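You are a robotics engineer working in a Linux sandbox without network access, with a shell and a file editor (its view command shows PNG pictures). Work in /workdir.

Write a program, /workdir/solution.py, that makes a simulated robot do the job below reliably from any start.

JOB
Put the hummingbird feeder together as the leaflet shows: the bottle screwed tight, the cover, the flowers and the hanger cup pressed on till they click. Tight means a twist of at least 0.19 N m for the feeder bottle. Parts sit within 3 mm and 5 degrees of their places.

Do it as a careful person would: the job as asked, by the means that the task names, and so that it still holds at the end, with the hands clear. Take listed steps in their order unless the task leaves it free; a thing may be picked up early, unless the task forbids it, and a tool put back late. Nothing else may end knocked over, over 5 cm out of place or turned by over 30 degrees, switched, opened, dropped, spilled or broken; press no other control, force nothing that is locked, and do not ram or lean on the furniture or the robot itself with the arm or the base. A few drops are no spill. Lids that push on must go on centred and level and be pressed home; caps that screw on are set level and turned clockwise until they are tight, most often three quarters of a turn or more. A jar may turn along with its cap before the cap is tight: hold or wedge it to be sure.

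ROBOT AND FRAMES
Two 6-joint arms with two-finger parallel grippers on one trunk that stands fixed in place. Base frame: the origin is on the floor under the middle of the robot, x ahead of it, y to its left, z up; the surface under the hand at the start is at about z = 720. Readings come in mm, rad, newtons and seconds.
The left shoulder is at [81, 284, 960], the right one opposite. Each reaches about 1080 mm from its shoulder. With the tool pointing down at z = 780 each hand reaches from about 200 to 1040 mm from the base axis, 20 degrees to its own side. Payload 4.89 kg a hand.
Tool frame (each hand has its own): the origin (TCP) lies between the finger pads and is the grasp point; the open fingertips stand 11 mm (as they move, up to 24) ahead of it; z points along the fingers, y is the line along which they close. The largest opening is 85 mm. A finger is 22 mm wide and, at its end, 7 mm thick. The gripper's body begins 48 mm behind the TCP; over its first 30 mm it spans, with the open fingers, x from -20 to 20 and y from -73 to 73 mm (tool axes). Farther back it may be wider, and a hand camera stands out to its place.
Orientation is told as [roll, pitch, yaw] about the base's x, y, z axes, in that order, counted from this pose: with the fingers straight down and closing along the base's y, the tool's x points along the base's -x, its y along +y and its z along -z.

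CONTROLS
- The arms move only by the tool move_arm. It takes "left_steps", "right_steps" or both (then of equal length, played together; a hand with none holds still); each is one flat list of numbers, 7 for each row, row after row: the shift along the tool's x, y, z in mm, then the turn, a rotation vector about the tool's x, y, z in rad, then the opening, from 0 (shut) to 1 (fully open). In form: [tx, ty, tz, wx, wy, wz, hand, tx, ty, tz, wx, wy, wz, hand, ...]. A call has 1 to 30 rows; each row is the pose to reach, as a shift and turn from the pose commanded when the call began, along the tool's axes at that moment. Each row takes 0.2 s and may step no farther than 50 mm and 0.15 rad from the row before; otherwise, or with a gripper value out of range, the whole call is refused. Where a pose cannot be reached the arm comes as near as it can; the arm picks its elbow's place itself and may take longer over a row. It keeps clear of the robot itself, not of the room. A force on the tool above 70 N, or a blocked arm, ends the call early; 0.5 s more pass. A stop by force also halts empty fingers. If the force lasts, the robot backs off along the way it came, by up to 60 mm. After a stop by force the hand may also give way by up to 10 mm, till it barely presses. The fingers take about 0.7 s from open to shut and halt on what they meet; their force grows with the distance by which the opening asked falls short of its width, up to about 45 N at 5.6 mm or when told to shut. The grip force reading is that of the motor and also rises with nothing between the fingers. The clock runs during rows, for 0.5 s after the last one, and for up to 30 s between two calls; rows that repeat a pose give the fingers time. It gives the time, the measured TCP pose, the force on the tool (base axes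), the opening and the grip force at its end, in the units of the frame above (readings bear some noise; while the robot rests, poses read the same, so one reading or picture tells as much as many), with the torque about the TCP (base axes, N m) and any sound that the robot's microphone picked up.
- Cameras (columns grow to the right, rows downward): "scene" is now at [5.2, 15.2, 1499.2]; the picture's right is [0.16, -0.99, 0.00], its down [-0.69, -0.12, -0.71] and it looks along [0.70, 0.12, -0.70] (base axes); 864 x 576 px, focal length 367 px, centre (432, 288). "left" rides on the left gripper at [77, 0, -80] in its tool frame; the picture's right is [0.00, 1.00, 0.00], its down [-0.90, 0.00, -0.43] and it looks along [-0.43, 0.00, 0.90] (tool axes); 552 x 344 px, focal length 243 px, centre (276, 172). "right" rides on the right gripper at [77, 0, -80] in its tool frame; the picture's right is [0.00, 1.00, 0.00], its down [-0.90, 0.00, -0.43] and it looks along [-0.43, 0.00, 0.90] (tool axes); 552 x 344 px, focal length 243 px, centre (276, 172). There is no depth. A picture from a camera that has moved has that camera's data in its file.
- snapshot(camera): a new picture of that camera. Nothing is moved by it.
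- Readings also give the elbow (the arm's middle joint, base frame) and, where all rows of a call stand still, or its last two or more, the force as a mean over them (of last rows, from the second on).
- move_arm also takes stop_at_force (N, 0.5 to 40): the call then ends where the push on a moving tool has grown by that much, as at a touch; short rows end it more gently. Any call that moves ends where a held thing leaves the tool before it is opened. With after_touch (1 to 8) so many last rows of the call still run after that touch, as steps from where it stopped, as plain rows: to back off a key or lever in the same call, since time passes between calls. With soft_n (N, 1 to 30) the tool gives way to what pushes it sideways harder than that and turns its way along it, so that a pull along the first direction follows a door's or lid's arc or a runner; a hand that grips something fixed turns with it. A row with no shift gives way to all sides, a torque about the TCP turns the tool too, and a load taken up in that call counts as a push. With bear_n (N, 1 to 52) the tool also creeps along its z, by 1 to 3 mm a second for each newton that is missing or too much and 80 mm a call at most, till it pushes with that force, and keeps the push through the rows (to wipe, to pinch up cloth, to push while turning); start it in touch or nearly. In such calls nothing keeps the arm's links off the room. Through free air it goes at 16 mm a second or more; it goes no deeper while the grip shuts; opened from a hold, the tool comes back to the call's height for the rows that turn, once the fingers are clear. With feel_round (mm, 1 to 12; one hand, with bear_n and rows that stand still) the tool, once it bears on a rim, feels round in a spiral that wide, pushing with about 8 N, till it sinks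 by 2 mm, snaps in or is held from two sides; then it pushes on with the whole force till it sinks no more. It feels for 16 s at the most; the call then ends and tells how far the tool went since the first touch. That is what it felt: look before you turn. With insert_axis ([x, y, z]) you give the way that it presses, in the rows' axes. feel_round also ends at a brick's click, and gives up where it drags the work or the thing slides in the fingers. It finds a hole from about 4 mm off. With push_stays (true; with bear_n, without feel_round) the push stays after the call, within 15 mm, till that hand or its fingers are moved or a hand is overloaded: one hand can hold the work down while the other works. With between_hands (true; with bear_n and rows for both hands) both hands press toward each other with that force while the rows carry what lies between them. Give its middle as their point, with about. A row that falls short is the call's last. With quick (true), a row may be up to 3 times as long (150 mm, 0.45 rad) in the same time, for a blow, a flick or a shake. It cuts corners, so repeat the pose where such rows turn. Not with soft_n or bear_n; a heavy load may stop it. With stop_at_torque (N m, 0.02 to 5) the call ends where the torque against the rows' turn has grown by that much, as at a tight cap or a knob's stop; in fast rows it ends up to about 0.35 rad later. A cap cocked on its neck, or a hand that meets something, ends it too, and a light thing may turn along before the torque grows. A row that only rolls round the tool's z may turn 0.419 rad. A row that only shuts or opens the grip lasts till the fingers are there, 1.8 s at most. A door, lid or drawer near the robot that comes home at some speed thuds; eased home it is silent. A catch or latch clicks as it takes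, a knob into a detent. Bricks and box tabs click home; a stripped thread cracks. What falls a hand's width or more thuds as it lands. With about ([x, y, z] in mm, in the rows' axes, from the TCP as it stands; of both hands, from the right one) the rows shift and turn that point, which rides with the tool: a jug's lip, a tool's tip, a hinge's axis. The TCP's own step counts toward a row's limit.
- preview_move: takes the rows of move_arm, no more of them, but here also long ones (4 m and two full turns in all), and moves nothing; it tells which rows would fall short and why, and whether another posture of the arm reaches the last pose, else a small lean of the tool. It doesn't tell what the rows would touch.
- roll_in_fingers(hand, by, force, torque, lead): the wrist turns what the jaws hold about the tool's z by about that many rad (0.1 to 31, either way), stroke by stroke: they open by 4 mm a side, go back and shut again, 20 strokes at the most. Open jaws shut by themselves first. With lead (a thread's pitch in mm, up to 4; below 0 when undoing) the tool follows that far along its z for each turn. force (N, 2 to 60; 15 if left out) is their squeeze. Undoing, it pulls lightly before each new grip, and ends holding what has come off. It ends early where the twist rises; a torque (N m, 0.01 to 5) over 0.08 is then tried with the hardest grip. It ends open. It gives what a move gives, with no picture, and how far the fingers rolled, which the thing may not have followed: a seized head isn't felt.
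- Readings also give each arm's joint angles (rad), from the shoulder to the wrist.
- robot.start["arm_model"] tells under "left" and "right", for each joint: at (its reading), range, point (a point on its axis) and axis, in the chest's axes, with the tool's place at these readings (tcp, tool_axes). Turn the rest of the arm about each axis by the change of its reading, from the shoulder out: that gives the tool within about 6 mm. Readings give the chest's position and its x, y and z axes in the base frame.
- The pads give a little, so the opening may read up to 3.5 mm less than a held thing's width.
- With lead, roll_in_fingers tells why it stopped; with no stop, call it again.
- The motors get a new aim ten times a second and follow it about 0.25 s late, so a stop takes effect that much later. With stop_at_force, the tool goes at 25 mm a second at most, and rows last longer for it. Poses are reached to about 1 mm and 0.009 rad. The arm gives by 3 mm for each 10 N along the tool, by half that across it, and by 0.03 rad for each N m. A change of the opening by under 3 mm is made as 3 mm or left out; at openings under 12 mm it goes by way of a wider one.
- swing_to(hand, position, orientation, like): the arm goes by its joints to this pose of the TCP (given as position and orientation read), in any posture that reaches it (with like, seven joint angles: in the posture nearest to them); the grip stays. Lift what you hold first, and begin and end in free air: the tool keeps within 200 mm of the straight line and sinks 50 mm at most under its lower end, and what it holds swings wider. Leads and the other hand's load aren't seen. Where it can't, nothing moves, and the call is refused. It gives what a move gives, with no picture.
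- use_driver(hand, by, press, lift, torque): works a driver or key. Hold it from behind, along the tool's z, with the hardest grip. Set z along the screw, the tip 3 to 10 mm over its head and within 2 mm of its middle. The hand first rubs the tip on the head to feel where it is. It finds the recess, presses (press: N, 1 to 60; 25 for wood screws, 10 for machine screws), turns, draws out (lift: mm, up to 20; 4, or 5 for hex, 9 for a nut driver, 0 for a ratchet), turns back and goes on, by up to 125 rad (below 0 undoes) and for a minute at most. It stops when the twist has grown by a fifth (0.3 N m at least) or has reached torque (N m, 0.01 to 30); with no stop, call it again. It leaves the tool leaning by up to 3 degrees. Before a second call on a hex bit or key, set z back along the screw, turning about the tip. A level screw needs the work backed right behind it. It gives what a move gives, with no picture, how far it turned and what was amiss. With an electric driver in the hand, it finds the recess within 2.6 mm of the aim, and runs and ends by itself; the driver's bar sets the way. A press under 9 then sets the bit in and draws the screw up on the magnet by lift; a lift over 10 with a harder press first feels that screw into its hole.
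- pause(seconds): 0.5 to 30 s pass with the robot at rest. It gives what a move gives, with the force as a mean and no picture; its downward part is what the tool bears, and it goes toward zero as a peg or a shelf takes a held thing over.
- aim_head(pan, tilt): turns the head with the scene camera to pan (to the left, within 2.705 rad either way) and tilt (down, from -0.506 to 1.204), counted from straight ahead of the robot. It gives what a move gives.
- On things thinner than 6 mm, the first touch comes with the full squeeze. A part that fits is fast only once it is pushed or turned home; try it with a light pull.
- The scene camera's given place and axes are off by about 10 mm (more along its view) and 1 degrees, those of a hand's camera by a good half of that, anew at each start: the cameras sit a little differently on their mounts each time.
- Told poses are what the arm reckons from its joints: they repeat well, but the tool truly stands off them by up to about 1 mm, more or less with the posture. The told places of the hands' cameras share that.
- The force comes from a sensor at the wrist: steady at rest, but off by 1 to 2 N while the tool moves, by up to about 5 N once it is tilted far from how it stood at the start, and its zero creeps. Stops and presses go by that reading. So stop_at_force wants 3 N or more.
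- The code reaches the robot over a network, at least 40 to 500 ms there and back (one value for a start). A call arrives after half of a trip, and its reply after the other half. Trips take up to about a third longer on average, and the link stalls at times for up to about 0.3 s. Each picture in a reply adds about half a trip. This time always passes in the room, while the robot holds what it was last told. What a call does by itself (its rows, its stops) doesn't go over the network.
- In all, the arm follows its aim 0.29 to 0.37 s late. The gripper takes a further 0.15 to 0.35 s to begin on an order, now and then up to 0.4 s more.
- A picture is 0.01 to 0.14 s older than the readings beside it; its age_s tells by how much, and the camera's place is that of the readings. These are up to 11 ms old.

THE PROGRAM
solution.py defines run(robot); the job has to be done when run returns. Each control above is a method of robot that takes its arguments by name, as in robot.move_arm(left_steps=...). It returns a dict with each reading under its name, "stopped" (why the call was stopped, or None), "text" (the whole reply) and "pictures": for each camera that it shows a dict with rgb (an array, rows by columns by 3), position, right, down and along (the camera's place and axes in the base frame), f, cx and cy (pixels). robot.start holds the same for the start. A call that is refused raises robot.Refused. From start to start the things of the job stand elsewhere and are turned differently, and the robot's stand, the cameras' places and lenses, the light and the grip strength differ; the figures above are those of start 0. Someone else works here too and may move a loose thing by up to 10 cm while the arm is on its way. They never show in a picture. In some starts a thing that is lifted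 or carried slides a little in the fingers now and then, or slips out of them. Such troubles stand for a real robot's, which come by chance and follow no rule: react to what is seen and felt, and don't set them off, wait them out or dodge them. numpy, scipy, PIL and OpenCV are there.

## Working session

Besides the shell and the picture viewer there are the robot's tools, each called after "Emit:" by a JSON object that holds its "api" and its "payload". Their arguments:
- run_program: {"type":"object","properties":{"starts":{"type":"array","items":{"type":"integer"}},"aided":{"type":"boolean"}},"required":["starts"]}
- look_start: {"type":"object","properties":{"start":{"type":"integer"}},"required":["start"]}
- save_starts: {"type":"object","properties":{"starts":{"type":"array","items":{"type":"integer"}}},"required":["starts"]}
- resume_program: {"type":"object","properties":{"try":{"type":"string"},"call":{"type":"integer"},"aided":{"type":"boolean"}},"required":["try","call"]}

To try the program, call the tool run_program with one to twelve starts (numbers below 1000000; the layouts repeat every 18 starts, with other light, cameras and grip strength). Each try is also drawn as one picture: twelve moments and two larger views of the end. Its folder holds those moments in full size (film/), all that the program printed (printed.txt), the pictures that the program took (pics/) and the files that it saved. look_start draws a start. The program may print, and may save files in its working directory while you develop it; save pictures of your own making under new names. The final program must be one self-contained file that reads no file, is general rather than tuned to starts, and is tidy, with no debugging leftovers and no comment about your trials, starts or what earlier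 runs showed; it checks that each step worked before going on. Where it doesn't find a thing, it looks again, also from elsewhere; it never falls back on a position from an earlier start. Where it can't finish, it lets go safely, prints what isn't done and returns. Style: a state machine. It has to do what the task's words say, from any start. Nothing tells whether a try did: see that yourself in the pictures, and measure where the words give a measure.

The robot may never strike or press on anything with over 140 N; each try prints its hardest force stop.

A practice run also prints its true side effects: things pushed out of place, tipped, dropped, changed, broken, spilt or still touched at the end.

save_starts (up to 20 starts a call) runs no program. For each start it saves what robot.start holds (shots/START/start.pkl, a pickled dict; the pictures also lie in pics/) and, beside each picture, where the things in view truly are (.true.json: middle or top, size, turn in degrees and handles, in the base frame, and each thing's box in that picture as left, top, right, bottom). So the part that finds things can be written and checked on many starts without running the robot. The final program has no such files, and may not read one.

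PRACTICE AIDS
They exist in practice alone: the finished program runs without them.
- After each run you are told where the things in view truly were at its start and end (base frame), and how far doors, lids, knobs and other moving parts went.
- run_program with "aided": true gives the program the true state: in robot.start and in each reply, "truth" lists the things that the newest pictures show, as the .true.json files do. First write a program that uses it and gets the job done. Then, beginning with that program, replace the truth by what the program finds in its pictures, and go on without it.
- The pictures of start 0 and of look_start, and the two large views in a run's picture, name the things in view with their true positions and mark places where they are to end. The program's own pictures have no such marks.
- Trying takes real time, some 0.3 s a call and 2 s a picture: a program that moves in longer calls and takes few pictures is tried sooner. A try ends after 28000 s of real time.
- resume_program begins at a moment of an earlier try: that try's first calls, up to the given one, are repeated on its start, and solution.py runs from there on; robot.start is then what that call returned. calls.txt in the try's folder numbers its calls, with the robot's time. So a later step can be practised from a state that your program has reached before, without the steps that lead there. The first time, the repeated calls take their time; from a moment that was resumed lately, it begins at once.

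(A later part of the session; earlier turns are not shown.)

```bash
cd /workdir; cat dev/c_vision.py | sed -n 300,560p
```

```text
    things = []
    for index in peaks(response, 0.25, 15, 3):
        pose = resting(shape, places[index])
        fit = fit_outline(view, shape, pose, table_freedom(DISH, pose), (4, 2, 2))
        if fit.seen > 0.3 and fit.support > 0.35:
            score = 0.3 + (min(response[index], 0.7) + fit.support) / 2.5
            things.append(Thing(shape, with_details(view, shape, fit.pose).pose, score))
    return things


def detect_part(view, shape, area):
    step = shape.radius / 4
    mask = cv2.GaussianBlur(view.mask(shape.tint), (0, 0), 1.0)
    top, shown, places = top_view(view, mask, TABLE + min(shape.middle, shape.radius), step, area)
    top *= shown
    response = cv2.GaussianBlur(top, (0, 0), 2.5) - 0.8 * cv2.GaussianBlur(top, (0, 0), 7)
    things = []
    for index in peaks(response, 0.15, 7, shape.count + 4):
        poses = [resting(shape, places[index], tilt, yaw, spin) for tilt in shape.tilts
                 for yaw, spin in (product(shape.yaws, shape.spins[::2]) if tilt % 180 else product([0], shape.spins))]
        matches = sorted(overlaps(view, shape, poses, 1.5 * shape.radius), key=lambda match: -match[0])
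        if matches[0][0] < 0.45:
            continue
        tried, rivals = [], []
        for share, pose in matches:
            if share > matches[0][0] - 0.2 and len(tried) < 7 and all(pose.z @ z < 0.9 for z in tried):
                tried.append(pose.z)
                rivals.append(settle(view, shape, pose))
        things.append(max(rivals, key=lambda thing: thing.score))
    return [thing for thing in things if thing.score > (0.5 if shape is LEAFLET else 0.6)]


def settle(view, shape, pose):
    """A resting thing fitted from a rough pose, and scored."""
    fit = fit_outline(view, shape, pose, table_freedom(shape, pose))
    if shape is FLOWER:
        poses = [Pose(fit.pose.p, fit.pose.R @ turn(spin * DEG * Z)) for spin in shape.spins]
        pose = max(overlaps(view, shape, poses, 3), key=lambda match: match[0])[1]
        fit = fit_outline(view, shape, pose, table_freedom(shape, pose), (3, 2))
    if fit.seen < 0.55 or fit.support < 0.3:
        return Thing(shape, fit.pose)
    pose = with_details(view, shape, fit.pose).pose if shape.holes else fit.pose
    return Thing(shape, pose, (overlaps(view, shape, [pose], 0)[0][0] + fit.support) / 2)


def edge_contrast(view, shape, pose):
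    """How clearly the edges of a block's top show, from 0 to 1."""
    half, steps = shape.boxes[0][1], np.linspace(-0.9, 0.9, 12)[:, None]
    pairs = [[side * (half[k] + d) * np.eye(3)[k] + steps * half[1 - k] * np.eye(3)[1 - k] + shape.middle * Z
              for k in (0, 1) for side in (-1, 1)] for d in (-2.5, 2.5)]
    inner, outer = sample(view.maps["dark"], view.project(pose.outer(np.array(pairs))))
    return np.mean(np.minimum(np.abs(inner - outer) / 0.2, 1))


def detect_block(view, shape, area):
    """The wooden blocks hardly differ from the table: they are found by their dark holes."""
    step = np.ptp(shape.holes[0][:, 1]) / 6
    top, shown, places = top_view(view, view.maps["dark"], TABLE + shape.middle, step, area)
    plain = top_view(view, np.maximum(view.mask("red"), view.hidden), TABLE + shape.middle, step, area)[0]
    plain = cv2.GaussianBlur(np.maximum(plain, ~shown), (0, 0), 5) < 0.25
    response = (cv2.GaussianBlur(top, (0, 0), 1.5) - cv2.GaussianBlur(top, (0, 0), 4)) * plain
    spots = [places[index] for index in peaks(response, 0.08, 9, 40 if shape is RACK else 10)]
    if shape is RACK:
        poses = [resting(shape, (a + b) / 2, yaw=bearing(b - a) / DEG) for a, b in combinations(spots, 2)
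                 if abs(length(b - a) - 150) < 9
                 and all(length(np.array(spots) - (a + k * (b - a) / 3)).min() < 6 for k in (1, 2))]
    else:
        poses = [resting(shape, spot) for spot in spots]
    things = []
    for pose in poses:
        fit = fit_outline(view, shape, pose, table_freedom(shape, pose), (4, 2), True)
        if fit.seen > 0.7 and fit.support > 0.5:
            yaws = [0.0] if shape is RACK else np.arange(0, 90, 3) * DEG
            pose = max((Pose(fit.pose.p, fit.pose.R @ turn(yaw * Z)) for yaw in yaws),
                       key=lambda pose: edge_contrast(view, shape, pose))
            things.append(Thing(shape, pose, (fit.support + edge_contrast(view, shape, pose)) / 2))
    return [thing for thing in things if thing.score > 0.55]


def detect(view, shapes, area=TABLE_AREA):
    """The things of these shapes that rest on the table. Each one found hides what is in its outline."""
    found = []
    for shape in shapes:
        finder = detect_block if shape.tint == "dark" else detect_feeder if shape.rings else detect_part
        things = [thing for thing in finder(view, shape, area)
                  if all(low - 40 < c < high + 40 for c, (low, high) in zip(thing.middle, area))]
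        things = distinct(things)[:shape.count]
        if things and shape is not FLOWER:
            view = view.without(solids_of(*things), 1)
        found += things
    return found


def distinct(things):
    kept = []
    for thing in sorted(things, key=lambda thing: -thing.score):
        if all(length(level(thing.middle - other.middle)) > 1.5 * thing.shape.radius for other in kept):
            kept.append(thing)
    return kept


def pads_place(pictures, mount, wood):
    """Where the TCP is in a hand camera's axes, from the open fingers that stand still in its pictures."""
    view = View(dict(pictures[0], rgb=np.median([picture["rgb"] for picture in pictures], axis=0)), mount, wood)
    fits = [fit_outline(view, OPEN_PADS, Pose(start), freedom(8 * np.eye(3)), (16, 8, 4, 2, 2))
            for start in (0 * X, 7 * X, -7 * X, 7 * Y, -7 * Y, 7 * Z, -7 * Z)]
    best = max(fits, key=lambda fit: fit.support * fit.seen)
    return mount.inner(best.pose.p) if best.support > 0.4 else None


def fit_mount(mount, shots, tcp):
    """A hand camera's pose on the tool, such that its (tool pose, view, things) shots agree."""
    sights = [(k, tool, view.rays(view.project(thing.middle)), thing)
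              for k, (tool, view, things) in enumerate(shots) for thing in things]
    rivals = np.array([[a[0] != b[0] and a[3].shape is b[3].shape for b in sights] for a in sights])
    shot_of = np.array([sight[0] for sight in sights])

    def changed(change):
        return mount @ Pose(change[:3], turn(change[3:]))

    def places(change):
        cameras = [tool @ changed(change) for tool, _, _ in shots]
        starts = np.array([cameras[k].p for k in shot_of])
        rays = np.array([cameras[k].R @ ray for k, _, ray, _ in sights])
        drops = np.array([sight[3].middle[2] for sight in sights]) - starts[:, 2]
        return (starts + rays * (drops / rays[:, 2])[:, None])[:, :2]

    change, likely = np.zeros(6), np.repeat([8.0, 1.5 * DEG], 3)
    for reach in (70, 25, 8, 3):
        found = places(change) if sights else np.zeros((0, 2))
        apart = np.where(rivals, length(found[:, None] - found[None]), np.inf)
        pairs = np.array([(i, j) for i, j in combinations(range(len(sights)), 2) if apart[i, j] < reach
                          and apart[i, j] == apart[i, shot_of == shot_of[j]].min()])
        if len(pairs) < 6:
            return mount, 0
        noise = reach / 6

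        def misses(change):
            found = places(change)
            anchor = [] if tcp is None else np.tile(changed(change).outer(tcp), 16) / 0.6
            return np.concatenate([(found[pairs[:, 0]] - found[pairs[:, 1]]).ravel() / noise, anchor, change / likely])

        change = least_squares(misses, change, x_scale=likely, loss="cauchy", f_scale=1.5).x
    return changed(change), len(pairs)


def best_rival(views, rivals):
    """Of several sightings of a thing, the one whose way of lying all the views bear out best."""
    shape = rivals[0].shape
    views = [view for view in views if view.shows(view.project(rivals[0].middle[None]), 12)[0]]
    if shape not in (FLOWER, CUP, BOTTLE) or not views:
        return rivals[0]
    fits = [fit_jointly(views, shape, rival.pose, table_freedom(shape, rival.pose), (3, 2)) for rival in rivals[:6]]
    return Thing(shape, max(fits, key=lambda fit: fit.support).pose, rivals[0].score)


def agreed(views, sightings, hints):
    """The things that several pictures agree on. Hints are rough sightings that add weight."""
    things = []
    for shape in {thing.shape: None for thing in sightings + hints}:
        groups = []
        for thing in sorted((t for t in sightings if t.shape is shape), key=lambda t: -t.score):
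            near = [group for group in groups if length(level(group[0].middle - thing.middle)) < 25]
            near[0].append(thing) if near else groups.append([thing])
        rough = [hint for hint in hints if hint.shape is shape]
        weighed = [(sum(t.score - 0.55 for t in group)
                    + 0.2 * any(length(hint.middle - group[0].middle) < 60 for hint in rough), group)
                   for group in groups]
        weighed += [(0.14, [hint]) for hint in rough
                    if all(length(hint.middle - group[0].middle) >= 60 for group in groups)]
        weighed.sort(key=lambda pair: -pair[0])
        things += [best_rival(views, group) for weight, group in weighed[:shape.count] if weight > 0.13]
    return things


def spots_in_space(views, shape, near):
    """Places near by, on the table or a little above, at which all the views show the shape's tint."""
    step = shape.radius / 4
    places = corners(*(np.arange(c - 140, c + 140, step) for c in near[:2]), TABLE + np.arange(8, 70, step))
    votes, voters = np.ones(len(places)), np.zeros(len(places))
    for view in views:
        pixels = view.project(places)
        shown = view.shows(pixels)
        blurred = cv2.GaussianBlur(view.mask(shape.tint), (0, 0), 0.6 * shape.radius * view.scale_at(near))
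        votes, voters = np.where(shown, np.minimum(votes, sample(blurred, pixels)), votes), voters + shown
    votes[voters < 2] = 0
    spots = []
    while votes.max() > 0.25 and len(spots) < shape.count + 2:
        spots.append(places[np.argmax(votes)])
        votes[length(places - spots[-1]) < 1.6 * shape.radius] = 0
    return spots


def rough_poses(views, shape, spot):
    """The poses at a spot, in any attitude, whose silhouettes suit the views best."""
    turns = [turn(yaw * Z) @ turn(tilt * Y) for tilt in np.arange(0, 181, 20) * DEG
             for yaw in np.linspace(0, 2 * np.pi, 1 + int(17 * abs(np.sin(tilt))), endpoint=False)]
    poses = [Pose(spot - shape.middle * R[:, 2], R) for R in turns]
    views = [view for view in views if view.shows(view.project(spot[None]))[0]]
    matches = zip(*(overlaps(view, shape, poses, 0.5 * shape.middle) for view in views))
    best = sorted(matches, key=lambda match: -sum(share for share, _ in match))[:6]
    return [Pose(np.mean([pose.p for _, pose in match], axis=0), match[0][1].R) for match in best]


def settle_freely(views, shape, pose):
    """A thing that may rest on anything, fitted from a rough pose, and scored."""
    ways = freedom(8 * np.eye(3), [0.3 * pose.x, 0.3 * pose.y] + [0.4 * pose.z] * (shape in (FLOWER, COVER)))
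    pose = fit_jointly(views, shape, pose, ways, (10, 5, 3)).pose
    fits = [fit_jointly(views, shape, Pose(pose.p, pose.R @ turn(spin * DEG * Z)), ways, (3, 2, 2))
            for spin in shape.spins]
    fit = max(fits, key=lambda fit: fit.support)
    shares = [overlaps(view, shape, [fit.pose], 0)[0][0] for view in views
              if view.shows(view.project(fit.pose.outer(shape.middle * Z)[None]))[0]]
    ground = on_table(shape, fit.pose.outer(shape.middle * Z), fit.pose.R)
    off_rest = min(abs(angle_between(fit.pose.z, Z) / DEG - tilt) for tilt in shape.tilts)
    if len(shares) < 2 or fit.pose.p[2] < ground.p[2] - 5:
        return Thing(shape, fit.pose)
    return Thing(shape, fit.pose, (np.mean(shares) + fit.support) / 2, fit.pose.p[2] > ground.p[2] + 4 or off_rest > 10)


def detect_strays(views, shape, near, guesses):
    """The things of this shape that several views show near a place, however and wherever they rest."""
    poses = guesses + [pose for spot in spots_in_space(views, shape, near) for pose in rough_poses(views, shape, spot)]
    return distinct([thing for thing in (settle_freely(views, shape, pose) for pose in poses) if thing.score > 0.55])


def fit_held(view, shape, tool, expected):
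    """The pose of a thing between the fingers, which may have slid or swung from the expected one."""
    def ways(shift, slide, swing):
        across = [unit(v - expected.z * (v @ expected.z)) for v in (np.cross(tool.y, expected.z), tool.y)]
        return freedom([shift * unit(np.cross(tool.y, Z)), 0.7 * tool.y, slide * Z],
                       [1.5 * DEG * across[0], swing * DEG * across[1]]
                       + [0.3 * expected.z] * (shape in (FLOWER, COVER)))

    def fitted(pose, ways, reaches):
        if shape is FLOWER:
            poses = [Pose(pose.p, pose.R @ turn(spin * DEG * Z)) for spin in range(-36, 36, 9)]
            pose = max(poses, key=lambda pose: fit_outline(view, shape, pose, ways, reaches[:2]).support)
        fit = fit_outline(view, shape, pose, ways, reaches)
        if shape is COVER:
            fit.pose = fit_outline(view, shape, with_hole_yaw(view, shape, fit.pose), ways, (2, 2), True).pose
        return fit

    best = fitted(expected, ways(1.5, 0.15 if shape is FLOWER else 0.7, 2), (6, 3, 2, 2))
    if best.support < 0.7 or best.surprise > 3.5:
        pads = tool.outer(12 * Z)
        poses = [expected.turned(turn(swing * DEG * tool.y), pads) for swing in (0, -12, 12, -25, 25)]
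        poses += [expected.shifted(-sunk * Z) for sunk in (6, -6, 14)]
        poses += [expected.shifted(slid * expected.z) for slid in (-40, -20, 20, 40) if shape is BOTTLE]
        for pose in poses:
            fit = fitted(pose, ways(3, 6, 10), (16, 8, 4, 2, 2))
            if fit.support > 1.12 * best.support and fit.seen > 0.7 * best.seen:
                best = fit
    return best
```

```bash
cd /workdir; cat dev/d_arm.py; cat dev/e_plan.py
```

```text
# ---------------------------------------------------------------------------------------- arms

UPPER_ARM, FOREARM, SIDE_OFFSET, WRIST_LINK, TOOL_LENGTH = 425.0, 392.0, 134.0, 100.0, 242.0
JOINT_LOW = np.array([-2.0, -1.0, 0.3, -0.2, 0.45, -2.95])
JOINT_HIGH = np.array([2.0, 1.9, 2.6, 4.0, 2.7, 2.95])
FULL_GAP, SHUT_GAP = 85.0, 0.8


class Setback(Exception):
    """A step did not work out. It may leave a stray part, which can have come to rest on anything."""

    def __init__(self, text, stray=None):
        super().__init__(text)
        self.stray = stray


class Link:
    """The robot, with its newest readings and the clicks heard so far."""

    def __init__(self, robot):
        self.robot, self.readings, self.clicks = robot, dict(robot.start), 0

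    def call(self, control, **arguments):
        try:
            reply = getattr(self.robot, control)(**arguments)
        except self.robot.Refused as refusal:
            raise Setback(f"{control} was refused: {refusal}") from refusal
        self.readings.update(reply)
        for line in reply["text"].splitlines():
            self.clicks += "heard" in line and ("snap" in line or "click" in line)
        return reply


def camera_pose(picture):
    axes = np.stack([picture["right"], picture["down"], picture["along"]], axis=1)
    return Pose(picture["position"], Rotation.from_matrix(axes).as_matrix())


@lru_cache
def hand_balls(gap):
    """Balls (x, y, z, radius, in the tool's axes) that fill fingers, gripper and camera."""
    tip, half = fingertip(gap), gap / 2
    balls = []
    for side in (-1, 1):
        balls += [(x, side * y, z, 0) for x in (-11, -4, 4, 11) for y in (half, half + 7.5)
                  for z in (tip, tip - 9, tip - 18, tip - 28)]
        balls += [(0, side * (half + 8), tip - 26, 8), (0, side * (half + 10), tip - 46, 14)]
        balls += [(0, side * y, -66, 22) for y in (14, 22 + 0.19 * gap, 28 + 0.29 * gap)]
        balls += [(76, side * 16, -88, 22)]
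    balls += [(0, 0, -100, 44), (45, 0, -100, 22), (0, 0, -140, 46), (0, 0, -190, 52)]
    return np.array(balls, float)


def load_balls(thing):
    """Points on a held thing, in the same form."""
    rings = [circle(r, z, count=max(8, int(r / 2.5))) for r, z0, z1 in thing.shape.drums
             for z in np.linspace(z0, z1, 2 + int((z1 - z0) / 30))]
    points = thing.pose.outer(np.vstack(rings))
    return np.column_stack([points, np.zeros(len(points))])


class Arm:
    def __init__(self, link, name):
        self.link, self.name = link, name
        self.side = 1 if name == "left" else -1
        self.base = np.array([60.0, 420.0 * self.side, 960.0])
        self.opening = min(self.gap, FULL_GAP)
        self.mount = self.pose.inverse() @ camera_pose(link.readings["pictures"][name])
        self.calibrated, self.wood = False, None
        self.load = None        # the held thing, in the tool's axes

    def reading(self, name):
        return np.array(self.link.readings[f"{self.name}_{name}"], float)

    @property
    def pose(self):
        return Pose(self.reading("position"),
                    Rotation.from_euler("xyz", self.reading("orientation")).as_matrix() @ DOWN)

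    @property
    def gap(self):
        return float(self.reading("finger_gap"))

    @property
    def joints(self):
        return np.delete(self.reading("joint angles"), 2)

    @property
    def held(self):
        return Thing(self.load.shape, self.pose @ self.load.pose)

    def solve(self, pose):
        """Joint angles for a pose of the tool, or None where the arm has no comfortable posture."""
        wrist = pose.p - TOOL_LENGTH * pose.z - self.base
        out = np.hypot(wrist[0], wrist[1])
        if out < 280:
            return None
        pan = bearing(wrist) + self.side * np.arcsin(SIDE_OFFSET / out)
        rest = turn(-pan * Z) @ pose.R @ DOWN
        pitch = np.arctan2(rest[0, 2], rest[2, 2])
        r = np.sqrt(out ** 2 - SIDE_OFFSET ** 2) - WRIST_LINK * np.cos(pitch)
        z = wrist[2] + WRIST_LINK * np.sin(pitch)
        cosine = (r * r + z * z - UPPER_ARM ** 2 - FOREARM ** 2) / (2 * UPPER_ARM * FOREARM)
        elbow = np.arccos(np.clip(cosine, -1, 1))
        lift = np.arctan2(r, z) - np.arctan2(FOREARM * np.sin(elbow), UPPER_ARM + FOREARM * cosine)
        joints = np.array([-self.side * pan, lift, elbow, lift + elbow - pitch,
                           np.pi / 2 - self.side * np.arcsin(np.clip(rest[1, 2], -1, 1)),
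                           self.side * np.arctan2(rest[1, 0], rest[1, 1])])
        return joints if np.all((joints > JOINT_LOW) & (joints < JOINT_HIGH)) else None

    def chain(self, joints):
        """The tool's pose at these joint angles, and balls that fill forearm and wrist."""
        pan, pitch = turn(-self.side * joints[0] * Z), joints[1] + joints[2] - joints[3]
        R = (pan @ turn(pitch * Y) @ turn(self.side * (joints[4] - np.pi / 2) * X)
             @ turn(self.side * joints[5] * Z) @ DOWN)
        elbow = UPPER_ARM * turn(joints[1] * Y)[:, 2]
        end = elbow + FOREARM * turn((joints[1] + joints[2]) * Y)[:, 2]
        offset = end - self.side * SIDE_OFFSET * Y
        wrist = offset + WRIST_LINK * turn(pitch * Y)[:, 0]
        centres = self.base + np.array([*np.linspace(elbow, end, 6), (end + offset) / 2, offset, wrist]) @ pan.T
        return Pose(centres[-1] + TOOL_LENGTH * R[:, 2], R), np.column_stack([centres, np.full(9, 66.0)])

    def balls(self, joints, gap, load=None):
        """Balls that fill the arm, its hand and what it holds."""
        pose, arm = self.chain(joints)
        hand = np.vstack([hand_balls(gap)] + ([load_balls(load)] if load else []))
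        return np.vstack([np.column_stack([pose.outer(hand[:, :3]), hand[:, 3]]), arm])

    def strain(self, joints):
        """How awkward a posture is."""
        return (8 * max(0.0, 0.7 - joints[2]) + 0.4 * joints[5] ** 2 + 2 * (joints[4] - np.pi / 2) ** 2
                + 2 * max(0.0, 1.4 - joints[3]) + 4 * max(0.0, joints[2] - 2.2))

    def play(self, poses, **options):
        """One call through these poses. Gives why it was stopped, if it was."""
        back = self.pose.inverse()
        steps = [float(number) for step in (back @ pose for pose in poses)
                 for number in (*step.p, *turn_vector(step.R), self.opening / FULL_GAP)]
        stopped = self.link.call("move_arm", **{f"{self.name}_steps": steps}, **options)["stopped"]
        slipped = "left the tool" in (stopped or "")
        if slipped:
            self.link.call("pause", seconds=0.8)
        if self.load and self.gap < SHUT_GAP:
            thing, self.load = self.held, None
            raise Setback(f"the {thing.shape.name} has slipped out of the fingers", thing)
        if slipped:
            reached = np.argmin([length(pose.p - self.pose.p) + 300 * pose.angle_to(self.pose) for pose in poses])
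            return self.play(poses[reached:], **options)
        return stopped

    def follow(self, path):
        """Goes along a path through free air."""
        for first in range(0, len(path), 28):
            piece = path[first:first + 28]
            stopped = self.play(piece + piece[-1:] * 2)
            if not stopped and 4 < length(self.pose.p - piece[-1].p) < 30:
                stopped = self.play(piece[-1:] * 2)
            if stopped or length(self.pose.p - piece[-1].p) > 12 or self.pose.angle_to(piece[-1]) > 0.06:
                raise Setback(f"the {self.name} arm fell short ({stopped})")

    def move(self, goal):
        self.follow(line(self.pose, goal))

    def feel(self, goal, force, step=5.0):
        """Goes straight toward the goal. Tells whether it was stopped by a touch."""
        path = line(self.pose, goal, step)
        for first in range(0, len(path), 29):
            piece = path[first:first + 29]
            if self.play(piece + piece[-1:], stop_at_force=force):
                return True
        return False

    def press(self, force, rows=10, **options):
        """Pushes straight down with this force."""
        pose = self.pose
        return self.play([pose] * rows, bear_n=force, insert_axis=[float(c) for c in -Z @ pose.R], **options)

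    def set_gap(self, gap):
        self.opening = float(np.clip(gap, 0, FULL_GAP))
        self.link.call("move_arm", **{f"{self.name}_steps": [0.0] * 6 + [self.opening / FULL_GAP]})

    def view(self, picture, tool, gap):
        """A picture of this hand's camera, blind where the fingers are."""
        view = View(picture, tool @ self.mount, self.wood)
        self.wood = view.wood
        return view.without([tool.outer(solid) for solid in finger_solids(gap)], 3)

    def photograph(self):
        return self.link.call("snapshot", camera=self.name)["pictures"][self.name], self.pose, self.gap

    def look(self):
        return self.view(*self.photograph())


def line(start, goal, step=40.0):
    count = int(max(length(goal.p - start.p) / step, start.angle_to(goal) / 0.13)) + 1
    return [start.toward(goal, (k + 1) / count) for k in range(count)]


# ------------------------------------------------------------------------------------ planning

CARRY_FLOOR = TABLE + 64        # nothing that lies on the table stands this high
WORK_PLACE = np.array([660.0, 60.0, TABLE])
OUT_OF_REACH = -999.0
BACK_WALL, SIDE_LIMITS = 1230.0, (-760.0, 800.0)
# For lying parts: the slant between tool and axis in degrees, and grips as (z on the axis, width, bites).
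LYING_GRIPS = {BOTTLE: (45, [(z, 55, (19, 11)) for z in (112, 128, 90, 65)] + [(13, 27, (9, 4))]),
               CUP: (46, [(24.5, 48, (15, 9))]),
               FLOWER: (27, [(22.6, 30, (6,))])}


class Room:
    """What an arm has to keep clear of."""

    def __init__(self, things, balls):
        self.things, self.balls = things, balls

    def clearance(self, balls):
        centres, radii = balls[:, :3], balls[:, 3]
        low, high = (centres - radii[:, None]).min(axis=0), (centres + radii[:, None]).max(axis=0)
        if high[0] > BACK_WALL or low[1] < SIDE_LIMITS[0] or high[1] > SIDE_LIMITS[1]:
            return OUT_OF_REACH
        gaps = [40.0, 3 * (low[2] - TABLE)]
        for thing in self.things:
            near = length(centres - thing.middle) - radii < 40 + 1.5 * max(thing.shape.radius, 1.6 * thing.shape.middle)
            if near.any():
                margin = 6 if thing.shape is LEAFLET else 0
                gaps.append((thing.distance(centres[near]) - radii[near]).min() - margin)
        apart = length(centres[:, None] - self.balls[None, :, :3]) - radii[:, None] - self.balls[None, :, 3]
        return min(*gaps, apart.min(initial=99.0) - 10)

    def along(self, arm, poses, gap, load=None):
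        """The least clearance at these poses; far below zero if one is out of reach."""
        postures = [arm.solve(pose) for pose in poses]
        if any(joints is None for joints in postures):
            return OUT_OF_REACH
        return min(self.clearance(arm.balls(joints, gap, load)) for joints in postures)


def raised(arm, pose, z):
    """The pose lifted to this height, and drawn in as far as the arm's reach asks."""
    pose = pose.shifted(max(0.0, z - pose.p[2]) * Z)
    inward = unit(level(arm.base - pose.p))
    return next((near for near in (pose.shifted(d * inward) for d in range(0, 200, 10))
                 if arm.solve(near) is not None), pose)


def swing(arm, start, goal, straight):
    """From one pose to another, the tool turning as it does when the joints move evenly."""
    ends = [arm.joints if arm.solve(start) is None else arm.solve(start), arm.solve(goal)]
    if ends[1] is None:
        return None
    count = int(max(length(goal.p - start.p) / 40, np.abs(ends[1] - ends[0])[3:].max() / 0.13)) + 1
    while True:
        shares = np.arange(1, count + 1) / count
        path = [arm.chain(ends[0] + share * (ends[1] - ends[0]))[0] for share in shares]
        if straight:
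            path = [Pose(start.p + share * (goal.p - start.p), pose.R) for share, pose in zip(shares, path)]
        if all(length(b.p - a.p) < 45 and a.angle_to(b) < 0.135 for a, b in zip([start] + path, path)):
            return path
        count += 1 + count // 8


def route(arm, start, goal, room):
    """The lowest path that stays clear: up, across and down. None if there is none."""
    gap = max(arm.gap, arm.opening)
    at_ends = [room.along(arm, [pose], gap, arm.load) for pose in (start, goal)]
    far = length(level(goal.p - start.p)) > 25 or start.angle_to(goal) > 0.3
    for rise, straight in product((0, 20, 45, 75, 110, 160, 220, 300), (True, False)):
        height = (min if rise == 0 else max)(start.p[2], goal.p[2]) + max(rise - 20, 0)
        up, down = raised(arm, start, height), raised(arm, goal, height)
        across = swing(arm, up, down, straight)
        if across is None or room.along(arm, across, gap, arm.load) < (18 if far else np.clip(min(at_ends) - 3, -5, 18)):
            continue
        lowest = min((balls[:, 2] - balls[:, 3]).min()
                     for balls in (arm.balls(arm.solve(pose), gap, arm.load) for pose in across))
        legs = [line(start, up, 20), line(down, goal, 20)]
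        if (lowest > CARRY_FLOOR or not far) and all(
                room.along(arm, leg, gap, arm.load) > min(10, end - 3) for leg, end in zip(legs, at_ends)):
            return line(start, up) + [up] + across + [down] + line(down, goal)
    return None


def way(arm, goal, room):
    """A route from where the arm is, with a detour to one side if need be."""
    start = arm.pose
    if goal is None or arm.solve(goal) is None:
        raise Setback(f"the {arm.name} arm can't get there")
    path = route(arm, start, goal, room)
    for end, aside in product((start, goal), (130 * arm.side * Y, -130 * X, -130 * arm.side * Y)):
        via = end.shifted(aside + 30 * Z)
        if path is None and room.along(arm, [via], max(arm.gap, arm.opening), arm.load) > 20:
            legs = route(arm, start, via, room), route(arm, via, goal, room)
            path = legs[0] + legs[1] if all(legs) else None
    if path is None:
        raise Setback(f"no clear way for the {arm.name} arm")
    return path


def viewpoint(arm, target, distance, room, roll=0.0, side=0.0, leans=(0, 10, 20, 30, 40, 50)):
    """A pose from which the hand camera sees the target above the fingers, or None."""
    outward = bearing(target - arm.base) + side
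    for lean, aside in product(leans, (0, 30, -30, 60, -60)):
        R = turn((outward + aside * DEG) * Z) @ turn(-lean * DEG * Y) @ turn(roll * Z) @ DOWN
        pose = Pose(target - R @ arm.mount.outer(distance * unit(np.array([0, -0.17, 1.0]))), R)
        if room.along(arm, [pose], max(arm.gap, arm.opening), arm.load) > 25:
            return pose
    return None


@dataclass
class Grasp:
    pose: Pose
    width: float
    opening: float
    cost: float
    direct: bool        # the part can be fitted from this grasp, without laying it down anew

    @property
    def standoff(self):
        away = Z - self.pose.z
        return self.pose.shifted(away * 78 / away[2])

    def spans(self, gap):
        """Whether fingers that have shut to this gap hold what they were meant to."""
        return gap > SHUT_GAP and abs(gap - self.width) < min(8, 0.6 * self.width + 1)


def pinch(point, closing, approach, lean, width, bite):
    """The tool's pose with its fingertips so far past the point, leaning about the closing line."""
    z = turn(lean * DEG * closing) @ approach
    return Pose(point - (fingertip(width) - bite) * z, axes_from(z, np.cross(closing, z)))


def standing_grasps(thing):
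    shape, foot = thing.shape, thing.pose.p
    for k in range(24):
        closing = heading(k * 15 * DEG + (bearing(thing.pose.x) if shape is DISH else 0))
        for lean in (0, 10, -10, 20, -20, 30, -30, 40, -40, 50, -50):
            sine, cosine, cost = abs(np.sin(lean * DEG)), np.cos(lean * DEG), abs(lean) / 3
            if shape is DISH and k % 4 == 2 and abs(lean) <= 40:
                for side in (-1, 1):
                    point = foot + side * 56 * closing + 22 * Z
                    yield Grasp(pinch(point, closing, -Z, lean, 3.6, 8.5), 3.6, 19, cost, True)
            elif shape is COVER and abs(lean) <= 40:
                point = foot + (PLATE_TOP + 2 + 10 * cosine + 11 * sine) * thing.pose.z
                yield Grasp(pinch(point, closing, -Z, lean, 41, 10), 41, 62, cost, True)
            elif shape is CUP:
                yield Grasp(pinch(thing.middle, closing, -Z, lean, 48, 12), 48, 68, cost, True)
            elif shape is BOTTLE and abs(lean) == 40:
                pose = pinch(foot + 112 * thing.pose.z, closing, -Z, lean, 55, 19)
                yield Grasp(pose, 55, 72, 0, pose.x[2] < 0)
            elif shape is FLOWER and thing.pose.z[2] > 0:
                pose = pinch(thing.middle, closing, -Z, lean, 30, min(8.5, (10.3 - 9 * sine) / cosine))
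                yield Grasp(pose.shifted(2 * np.sign(pose.x[2].round(3)) * pose.x), 30, 46, cost, abs(lean) < 50)
            elif shape is FLOWER and abs(lean) == 40:
                pose = pinch(foot + 19.2 * thing.pose.z, closing, -Z, lean, 16, 0)
                yield Grasp(pose.shifted(9 * np.sign(pose.x[2]) * pose.x), 16, 32, 0, False)


def lying_grasps(thing):
    """Grasps across the axis. The first grip is direct where the tool slants from the top, its camera below."""
    shape, axis = thing.shape, thing.pose.z
    slant, grips = LYING_GRIPS[shape]
    across, best_lean = unit(np.cross(Z, axis)), thing.tilt / DEG - slant
    leans = [lean for lean in (best_lean + 7, best_lean, best_lean - 7, 15, 0, -20, -35) if abs(lean) < 60]
    for (place, width, bites), roll, lean, side in product(grips, range(-50, 51, 10), leans, (1, -1)):
        rolled = turn(roll * DEG * axis)
        for bite in bites:
            pose = pinch(thing.pose.p + place * axis, side * rolled @ across, -rolled @ Z, side * lean, width, bite)
            direct = abs(lean - best_lean) < 8 and place == grips[0][0] and pose.x @ axis < 0
            cost = abs(lean - best_lean) / 2 if direct else abs(lean) / 8 + abs(place - shape.middle) / 10
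            yield Grasp(pose, width, width + 16, cost + abs(roll) / 3 + (bites[0] - bite) / 2, direct)
    if shape is FLOWER:
        for roll, side in product(range(-40, 41, 20), (1, -1)):
            outward = turn(roll * DEG * axis) @ np.cross(axis, across)
            pose = pinch(thing.middle + 9.5 * outward, side * axis, -outward, 0, 2.7, 0)
            yield Grasp(pose, 2.7, 14, 10 + abs(roll) / 5, False)


def best_grasp(arm, thing, room, follow_up, turning=0.0):
    """The cheapest grasp that the arm can make, or None. follow_up(grasp) is the cost of what comes after."""
    candidates = []
    lying = thing.shape in LYING_GRIPS and 0.3 < thing.tilt < 2.8
    for grasp in lying_grasps(thing) if lying else standing_grasps(thing):
        joints = arm.solve(grasp.pose)
        if joints is not None:
            grasp.cost += arm.strain(joints) + 25 * (not grasp.direct) + turning * arm.pose.angle_to(grasp.pose)
            candidates.append(grasp)
    best, tries = None, 0
    for grasp in sorted(candidates, key=lambda grasp: grasp.cost):
        limit = best.cost if best else np.inf
        if grasp.cost > limit - 2 or (best and tries > (12 if best.direct else 30)):
            break
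        clear = room.along(arm, [grasp.pose], grasp.opening)
        if clear > 2.5:
            clear = min(clear, room.along(arm, [grasp.pose], grasp.width),
                        room.along(arm, [grasp.pose.toward(grasp.standoff, k) for k in (0.2, 0.5, 1)], grasp.opening))
        if clear > 2.5 and grasp.cost + 60 / clear < limit:
            tries += 1
            grasp.cost += 60 / clear + follow_up(grasp)
            if grasp.cost < limit:
                best = grasp
    return best


def upright_poses(pose, foot, yaws):
    """A thing stood upright on this point by the shortest turn, then turned about its axis."""
    R = turn_onto(pose.z, Z) @ pose.R
    return [Pose(foot, turn((yaw - bearing(R[:, 0])) * Z) @ R) for yaw in yaws]


def lying_poses(arm, load, place):
    """Poses in which a held thing can be left at this place, handy for the next grasp."""
    shape, axis = load.shape, load.pose.z
    tilts = {BOTTLE: (90,), CUP: (90,), FLOWER: (62, 90)}.get(shape, (0,))
    if shape is FLOWER and axis[2] < -0.93:
        tilts = (0,)
    poses = []
    for tilt, aside, drop in product(np.array(tilts) * DEG, np.arange(-75, 76, 25) * DEG, (0, 3, 6)):
        up = np.cos(tilt) * axis + np.sin(tilt) * unit(axis * axis[2] - Z)
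        R = turn_onto(up, Z) @ load.pose.R
        R = turn((bearing(arm.base - place) + aside - bearing(R[:, 2] if tilt else R[:, 0])) * Z) @ R
        poses.append(on_table(shape, place, R).shifted(drop * Z))
    return poses


def best_placing(arm, load, poses, room, gap, turning=0.0):
    """The cost and the best of these poses of a held thing; an endless cost if none will do."""
    best, options = (np.inf, None), []
    for pose in poses:
        tool = pose @ load.pose.inverse()
        joints = arm.solve(tool)
        if joints is not None and tool.z[2] < -0.5 and arm.solve(tool.shifted(45 * Z)) is not None:
            options.append((arm.strain(joints) + turning * arm.pose.angle_to(tool) + pose.p[2] - poses[0].p[2],
                            joints, pose))
    for cost, joints, pose in sorted(options, key=lambda option: option[0]):
        if cost < best[0] - 0.2:
            clear = room.clearance(arm.balls(joints, gap))
            if clear > 0.7 and cost + 12 / clear < best[0]:
                best = cost + 12 / clear, pose
    return best


def place_worth(places, things, near, radius):
    """How good places are for something of this radius: roomy, near, and well within reach. -inf if taken."""
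    room = np.min([thing.distance(places + 15 * Z) for thing in things] + [np.full(len(places), 999.0)], axis=0) - radius
    worth = np.minimum(room, 35) - 0.15 * length(places - near) - 0.5 * np.maximum(places[:, 0] - 740, 0)
    return np.where(room > 8, worth, -np.inf)


def free_places(things, near, radius):
    """Places on the table round which this radius is free, the best first."""
    places = corners(np.arange(540, 821, 20), np.arange(-260, 461, 20), [TABLE])
    worth = place_worth(places, things, near, radius)
    return [places[k] for k in np.argsort(-worth) if worth[k] > -np.inf]


def is_good_place(place, things):
    """Whether the dish stands about as well where it is as it would anywhere else."""
    best = free_places(things, WORK_PLACE, 90)[:1]
    worth = place_worth(np.array([place] + best), things, WORK_PLACE, 90)
    return worth[0] >= worth[-1] - 10
```

```bash
cd /workdir; cat dev/a_geo.py dev/b_shapes.py; ls runs | tail -8
```

```text
"""Puts the hummingbird feeder together: cover, four flowers, bottle, hanger cup.

The program is a state machine (class Job). Parts are found by fitting their outlines to the
pictures of the hand cameras, whose mounts are calibrated at the start. Every grasp and every
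move is chosen among candidates that the arm reaches with room to spare. Units: mm, rad, N.
"""
from dataclasses import dataclass, field, replace
from functools import lru_cache, reduce
from itertools import combinations, product

import cv2
import numpy as np
from scipy.optimize import least_squares
from scipy.spatial.transform import Rotation

# ------------------------------------------------------------------------------------ geometry

X, Y, Z = np.eye(3)
DEG = np.pi / 180
TABLE = 720.0
TABLE_AREA = ((400.0, 1220.0), (-470.0, 740.0))
DOWN = np.diag([-1.0, 1.0, -1.0])


def length(v):
    return np.sqrt(np.einsum("...i,...i", v, v))


def unit(v):
    return v / (length(v)[..., None] + 1e-12)


def level(v):
    return v * (1.0, 1.0, 0.0)


def heading(angle):
    return np.array([np.cos(angle), np.sin(angle), 0.0])


def bearing(v):
    return np.arctan2(v[1], v[0])


def wrapped(angle, period=2 * np.pi):
    return (angle + period / 2) % period - period / 2


def angle_between(u, v):
    return np.arctan2(length(np.cross(u, v)), u @ v)


def turn(vector):
    """Rotation matrix of a rotation vector."""
    return cv2.Rodrigues(np.asarray(vector, float))[0]


def turn_vector(matrix):
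    return Rotation.from_matrix(matrix).as_rotvec()


def turn_onto(u, v):
    """The smallest rotation that takes direction u to direction v."""
    return turn(unit(np.cross(u, v)) * angle_between(u, v))


def axes_from(z, x):
    """Axes with this z, and with x as near to the given one as can be."""
    z = unit(z)
    x = unit(x - z * (x @ z))
    return np.stack([x, np.cross(z, x), z], axis=1)


class Pose:
    """A place p with axes R."""

    def __init__(self, p=(0.0, 0.0, 0.0), R=np.eye(3)):
        self.p, self.R = np.array(p, float), R
        self.x, self.y, self.z = R.T

    def __matmul__(self, other):
        return Pose(self.outer(other.p), self.R @ other.R)

    def inverse(self):
        return Pose(-self.p @ self.R, self.R.T)

    def outer(self, points):
        return points @ self.R.T + self.p

    def inner(self, points):
        return (points - self.p) @ self.R

    def shifted(self, by):
        return Pose(self.p + by, self.R)

    def turned(self, matrix, about):
        return Pose(about + matrix @ (self.p - about), matrix @ self.R)

    def angle_to(self, other):
        return np.arccos(np.clip((np.sum(self.R * other.R) - 1) / 2, -1, 1))

    def toward(self, other, share):
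        return Pose(self.p + share * (other.p - self.p),
                    self.R @ turn(share * turn_vector(self.R.T @ other.R)))


# -------------------------------------------------------------------------------------- shapes

def circle(radius, z, x=0.0, y=0.0, count=48):
    a = np.arange(count) * 2 * np.pi / count
    return np.stack([x + radius * np.cos(a), y + radius * np.sin(a), np.full(count, z)], axis=1)


def lathe(*profile, **where):
    """Convex solid of revolution through (radius, z) pairs."""
    return np.vstack([circle(r, z, **where) for r, z in profile])


def corners(xs, ys, zs):
    return np.array(list(product(xs, ys, zs)), float)


@dataclass(eq=False)
class Shape:
    """A kind of thing, in its own axes: z is its axis, and z = 0 its foot."""
    name: str
    tint: str                                   # which colour map shows it
    solids: list                                # convex point sets that give its outline
    middle: float                               # z of the point that it is located by
    radius: float                               # half its width
    drums: list = field(default_factory=list)   # (radius, z0, z1): the room it takes
    boxes: list = field(default_factory=list)   # (pose, half sizes): the room it takes
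    tilts: tuple = (0,)                         # degrees: the tilts at which it rests on the table,
    yaws: tuple = tuple(range(0, 360, 15))      # where its axis may point when it lies,
    spins: tuple = (0,)                         # and the turns about its axis that look different
    holes: list = field(default_factory=list)   # rims of dark holes
    rings: list = field(default_factory=list)   # thin parts whose outer edge shows from near by
    flowers: list = field(default_factory=list)     # poses of flowers that sit on it
    count: int = 1


HOLE_PLACES = [41.0 * heading(a) for a in np.arange(4) * 90 * DEG]
PLATE_TOP, COLLAR_TOP, BOTTLE_TOP = 12.6, 33.0, 160.0
COVER_SEAT, FLOWER_SEAT, BOTTLE_START, BOTTLE_SEAT, CUP_SEAT = 19.3, 22.0, 43.0, 31.0, 181.0
RING_RADIUS, RING_Z = 79.8, 18.5

DISH = Shape("dish", "red", [lathe((55, 0), (57.3, 3.5), (58.2, 26), count=64)], 13, 57,
             drums=[(58, 0, 26), (83, 15, 21)],
             rings=[lathe(*((RING_RADIUS + 2.4 * np.cos(a), RING_Z + 2.4 * np.sin(a)) for a in (-1, -0.5, 0, 0.5, 1)),
                          count=64)])
COVER = Shape("cover", "red",
              [lathe((59.8, 9.8), (59.8, 10.8), (58.1, PLATE_TOP), count=64),
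               lathe((51, 0), (51, 9.8)), lathe((20.6, PLATE_TOP), (20.6, COLLAR_TOP))], 12, 60,
              drums=[(60, 0, PLATE_TOP), (21, 0, COLLAR_TOP)],
              holes=[circle(4.8, PLATE_TOP, x, y, 16) for x, y, _ in HOLE_PLACES])
FLOWER = Shape("flower", "yellow",
               [lathe((6.3, 21.3), (6.9, 22.6), (6.3, 24), x=x, y=y, count=20)
                for x, y, _ in (8.7 * heading(a) for a in np.arange(5) * 72 * DEG)]
               + [lathe((7.8, 10), (7.8, 22), count=20), lathe((2, 0), (3.9, 2.5), (3.9, 10), count=16)], 22.6, 15,
               drums=[(15.2, 21.3, 24), (8, 10, 22), (4, 0, 10)],
               tilts=(0, 62.5, 180), spins=(0, 18, 36, 54), count=4)
BOTTLE = Shape("bottle", "clear",
               [lathe((13.6, 0.3), (13.6, 27)), lathe((13.6, 26), (27.9, 46.7), (27.9, 135.5), (20, 147.8)),
                lathe((9, 146), (9, BOTTLE_TOP), count=24)], 80, 28,
               drums=[(28, 38, 148), (20, 25, 38), (13.5, 0, 25), (9, 148, BOTTLE_TOP)],
               tilts=(90,))
CUP = Shape("cup", "red", [lathe((13.8, 0), (13.8, 15)), lathe((13.8, 11.5), (23.8, 15), (23.8, 34))], 24.5, 24,
            drums=[(24, 14.5, 34), (14, 0, 14.5), (11, 34, 51), (4, 51, 59)], tilts=(92, 0, 56, 128))
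RACK = Shape("flower block", "dark", [corners((-100, 100), (-25, 25), (0, 18))], 18, 100,
             boxes=[(Pose(9 * Z), (100, 25, 9))],
             holes=[circle(5, 18, x, 0, 16) for x in (-75, -25, 25, 75)])
BLOCK = Shape("bottle block", "dark", [corners((-35, 35), (-35, 35), (0, 24))], 24, 35,
              boxes=[(Pose(12 * Z), (35, 35, 12))], holes=[circle(15, 24, count=32)])
LEAFLET = Shape("leaflet", "white", [corners([0], np.linspace(-210, 210, 8), np.linspace(0, 306, 8))], 153, 120,
                boxes=[(Pose((90, 0, 123)), (90, 210, 183))], tilts=(30,),
                yaws=tuple(np.arange(-45, 46, 7.5)))
OPEN_PADS = Shape("open pads", "black",
                  [np.vstack([corners((-11, 11), ys, [-27])]
                             + [corners(np.array([-1, 1]) * (5.2 + 5.8 * np.cos(a)), ys, [5.4 + 5.8 * np.sin(a)])
                                for a in np.arange(4) * 30 * DEG]) for ys in ((-49.4, -42.9), (42.9, 49.4))], 0, 50)
LOOSE = (COVER, CUP, BOTTLE, FLOWER, RACK, BLOCK)


@dataclass(eq=False)
class Thing:
    shape: Shape
    pose: Pose
    score: float = 0.0
    propped: bool = False       # it rests on something other than the bare table

    @property
    def middle(self):
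        return self.pose.p + self.shape.middle * self.pose.z

    @property
    def tilt(self):
        return angle_between(self.pose.z, Z)

    def distance(self, points):
        """How far each point lies outside the thing (below zero: inside)."""
        own = self.pose.inner(points)
        radial = np.hypot(own[:, 0], own[:, 1])
        excess = [np.stack([radial - r, np.abs(own[:, 2] - (z0 + z1) / 2) - (z1 - z0) / 2], axis=1)
                  for r, z0, z1 in self.shape.drums]
        excess += [np.abs(pose.inner(own)) - half for pose, half in self.shape.boxes]
        return np.min([length(np.maximum(e, 0)) + np.minimum(e.max(axis=1), 0) for e in excess], axis=0)


def feeder_shape(mounted):
    """The dish with the cover and the flowers that are on it."""
    if not mounted:
        return DISH
    flowers = [thing.pose for thing in mounted if thing.shape is FLOWER]
    return replace(DISH, solids=DISH.solids + [solid + COVER_SEAT * Z for solid in COVER.solids[::2]],
                   holes=[rim + COVER_SEAT * Z for rim, place in zip(COVER.holes, HOLE_PLACES)
                          if all(length(level(flower.p) - place) > 10 for flower in flowers)], flowers=flowers)


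def on_table(shape, place, R):
    """The pose of a thing with these axes that touches the table, its middle over this place."""
    lowest = min([(solid @ R[2]).min() for solid in shape.solids]
                 + [z * R[2, 2] - r * np.hypot(*R[2, :2]) for r, *ends in shape.drums for z in ends])
    return Pose(level(place - shape.middle * R[:, 2]) + (TABLE - lowest) * Z, R)


def resting(shape, place, tilt=0.0, yaw=0.0, spin=0.0):
    """The same, with the axes given in degrees."""
    return on_table(shape, place, turn(yaw * DEG * Z) @ turn(tilt * DEG * Y) @ turn(spin * DEG * Z))


def fingertip(gap):
    """How far the fingertips stand ahead of the TCP."""
    return 24.1 - 13.6 * (max(gap - 8.0, 0.0) / 77) ** 2.15


def finger_solids(gap):
    """Pads and links of both fingers, in the tool's axes."""
    tip, half = fingertip(gap), gap / 2
    solids = []
    for side in (-1, 1):
        pad = corners((-11, 11), (half, half + 7), (tip - 38, tip))
        back = np.vstack([corners((-8, 8), (half + 7, half + 9), (tip - 6,)),
                          corners((-14, 14), (half + 1, half + 20), (tip - 44,))])
        link = np.vstack([corners((-20, 20), (half - 1, half + 28), (tip - 42,)),
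                          corners((-20, 20), (8, 30 + gap / 2), (-62,))])
        solids += [solid * (1, side, 1) for solid in (pad, back, link)]
    return solids


021_start7
021_start8
022_start30
022_start34
022_start35
022_start43
022_start46
022_start50
```

```bash
cd /workdir; grep -n "PRINT" runs/022_start34/trace.txt; /tmp/tr 022_start34 | grep -n "cup\|STATE" | tail -50 | cut -c1-150
```

```text
56:   # PRINT the cover is on: it clicked
82:   # PRINT the flower is on: it clicked
110:   # PRINT the flower is on: it clicked
136:   # PRINT the flower is on: it clicked
162:   # PRINT the flower is on: it clicked
209:   # PRINT the bottle is in the collar
272:   # PRINT the bottle took 3.0 turns and 0.35 N m; it stands -1.1 mm off its seat
322:   # PRINT mount: the cup could not be lined up
379:   # PRINT the cup is on: it clicked
391:   # PRINT the feeder is put together
66:STATE mount cpu52
74:STATE choose cpu53
75:STATE approach cpu53
77:STATE pick cpu54
80:STATE mount cpu54
88:STATE choose cpu54
89:STATE approach cpu55
91:STATE pick cpu55
94:STATE lay_down cpu56
96:STATE choose cpu56
97:STATE approach cpu56
99:STATE pick cpu57
102:STATE mount cpu57
111:STATE choose cpu57
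112:STATE screw cpu57
125:STATE choose cpu58
126:STATE approach cpu58
127:pic 53 det cup [813. 613. 744.] tilt92.0 s0.88 ERR[-0.7 0.9 0.1] truetilt92
128:STATE pick cpu58
130:pic 55 held cup [813. 613. 821.] tilt91.7 s0.90 ERR[-1.3 0.6 0.3] truetilt91 seen0.64 surp0.7 dfoot [ 0.1 -0.1 0.4] dang 0.4 foot [783.9 618.9 822
131:STATE lay_down cpu58
133:STATE choose cpu58
134:STATE approach cpu59
135:pic 56 det cup [539. 347. 744.] tilt92.0 s0.80 ERR[-0.5 0.6 0.1] truetilt90
136:STATE pick cpu59
138:pic 58 held cup [536. 379. 822.] tilt90.9 s0.94 ERR[-0.5 0.1 -0.3] truetilt91 seen0.65 surp0.6 dfoot [-0.1 0. -0.3] dang 0.9 foot [538.5 349.8 822
139:STATE mount cpu59
140:pic 60 held cup [584. 250. 991.] tilt0.0 s0.83 ERR[-0.1 -0.1 -0.5] truetilt0 seen0.65 surp0.2 dfoot [ 0. -0. 0.] dang 0.1 foot [583.9 249.9 962. ]
142:pic 61 held cup [703. 248. 948.] tilt0.5 s0.83 ERR[-0.1 0.5 -0.6] truetilt0 seen0.65 surp0.6 dfoot [-0.3 -0. 0.4] dang 0.5 foot [702.6 248.5 918.9
144:pic 63 held cup [581. 251. 991.] tilt0.2 s0.86 ERR[ 0.3 0.7 -0.5] truetilt1 seen0.66 surp0.3 dfoot [ 0.1 0. -0.2] dang 0.3 foot [581.4 250.7 961. 
146:pic 64 held cup [703. 249. 948.] tilt0.1 s0.85 ERR[-0.2 0.5 -0.7] truetilt1 seen0.65 surp0.2 dfoot [-0. -0. 0.1] dang 0.2 foot [702.8 248.5 918.8]
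148:pic 66 held cup [582. 250. 991.] tilt0.1 s0.87 ERR[-0.1 0.1 -1.3] truetilt1 seen0.65 surp0.2 dfoot [ 0. 0. -0.1] dang 0.2 foot [582. 250.1 961.2]
150:pic 67 held cup [703. 249. 949.] tilt0.1 s0.81 ERR[ 0.2 0.8 -0.2] truetilt1 seen0.65 surp0.1 dfoot [ 0. -0. 0.] dang 0.2 foot [703.2 248.8 919.3]
152:PRINT mount: the cup could not be lined up
153:STATE recover cpu60
154:STATE lay_down cpu60
156:STATE survey cpu60
159:map cup [540. 346. 744.] tilt92.0 s0.85 ERR[0. 0.4 0.1] truetilt90
164:STATE choose cpu64
165:STATE approach cpu64
166:pic 79 det cup [540. 347. 744.] tilt92.0 s0.79 ERR[-0.3 0.7 0.1] truetilt92
167:STATE pick cpu64
169:pic 81 held cup [536. 379. 822.] tilt91.9 s0.96 ERR[-0.4 0.5 -0.2] truetilt92 seen0.65 surp0.8 dfoot [-0.2 0. 0.4] dang 0.6 foot [538.8 349.2 822.
170:STATE mount cpu64
171:pic 83 held cup [584. 250. 992.] tilt0.3 s0.85 ERR[ 0.4 0.3 -1.2] truetilt0 seen0.65 surp0.3 dfoot [-0.1 -0.1 0.2] dang 0.2 foot [584.3 250.1 962.
173:pic 84 held cup [703. 248. 948.] tilt0.5 s0.86 ERR[-0.4 0.8 -0.3] truetilt0 seen0.65 surp0.3 dfoot [-0.1 0. 0. ] dang 0.5 foot [702.8 248. 918.2]
179:PRINT the cup is on: it clicked
180:STATE choose cpu64
181:STATE inspect cpu64
184:STATE finish cpu64
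```

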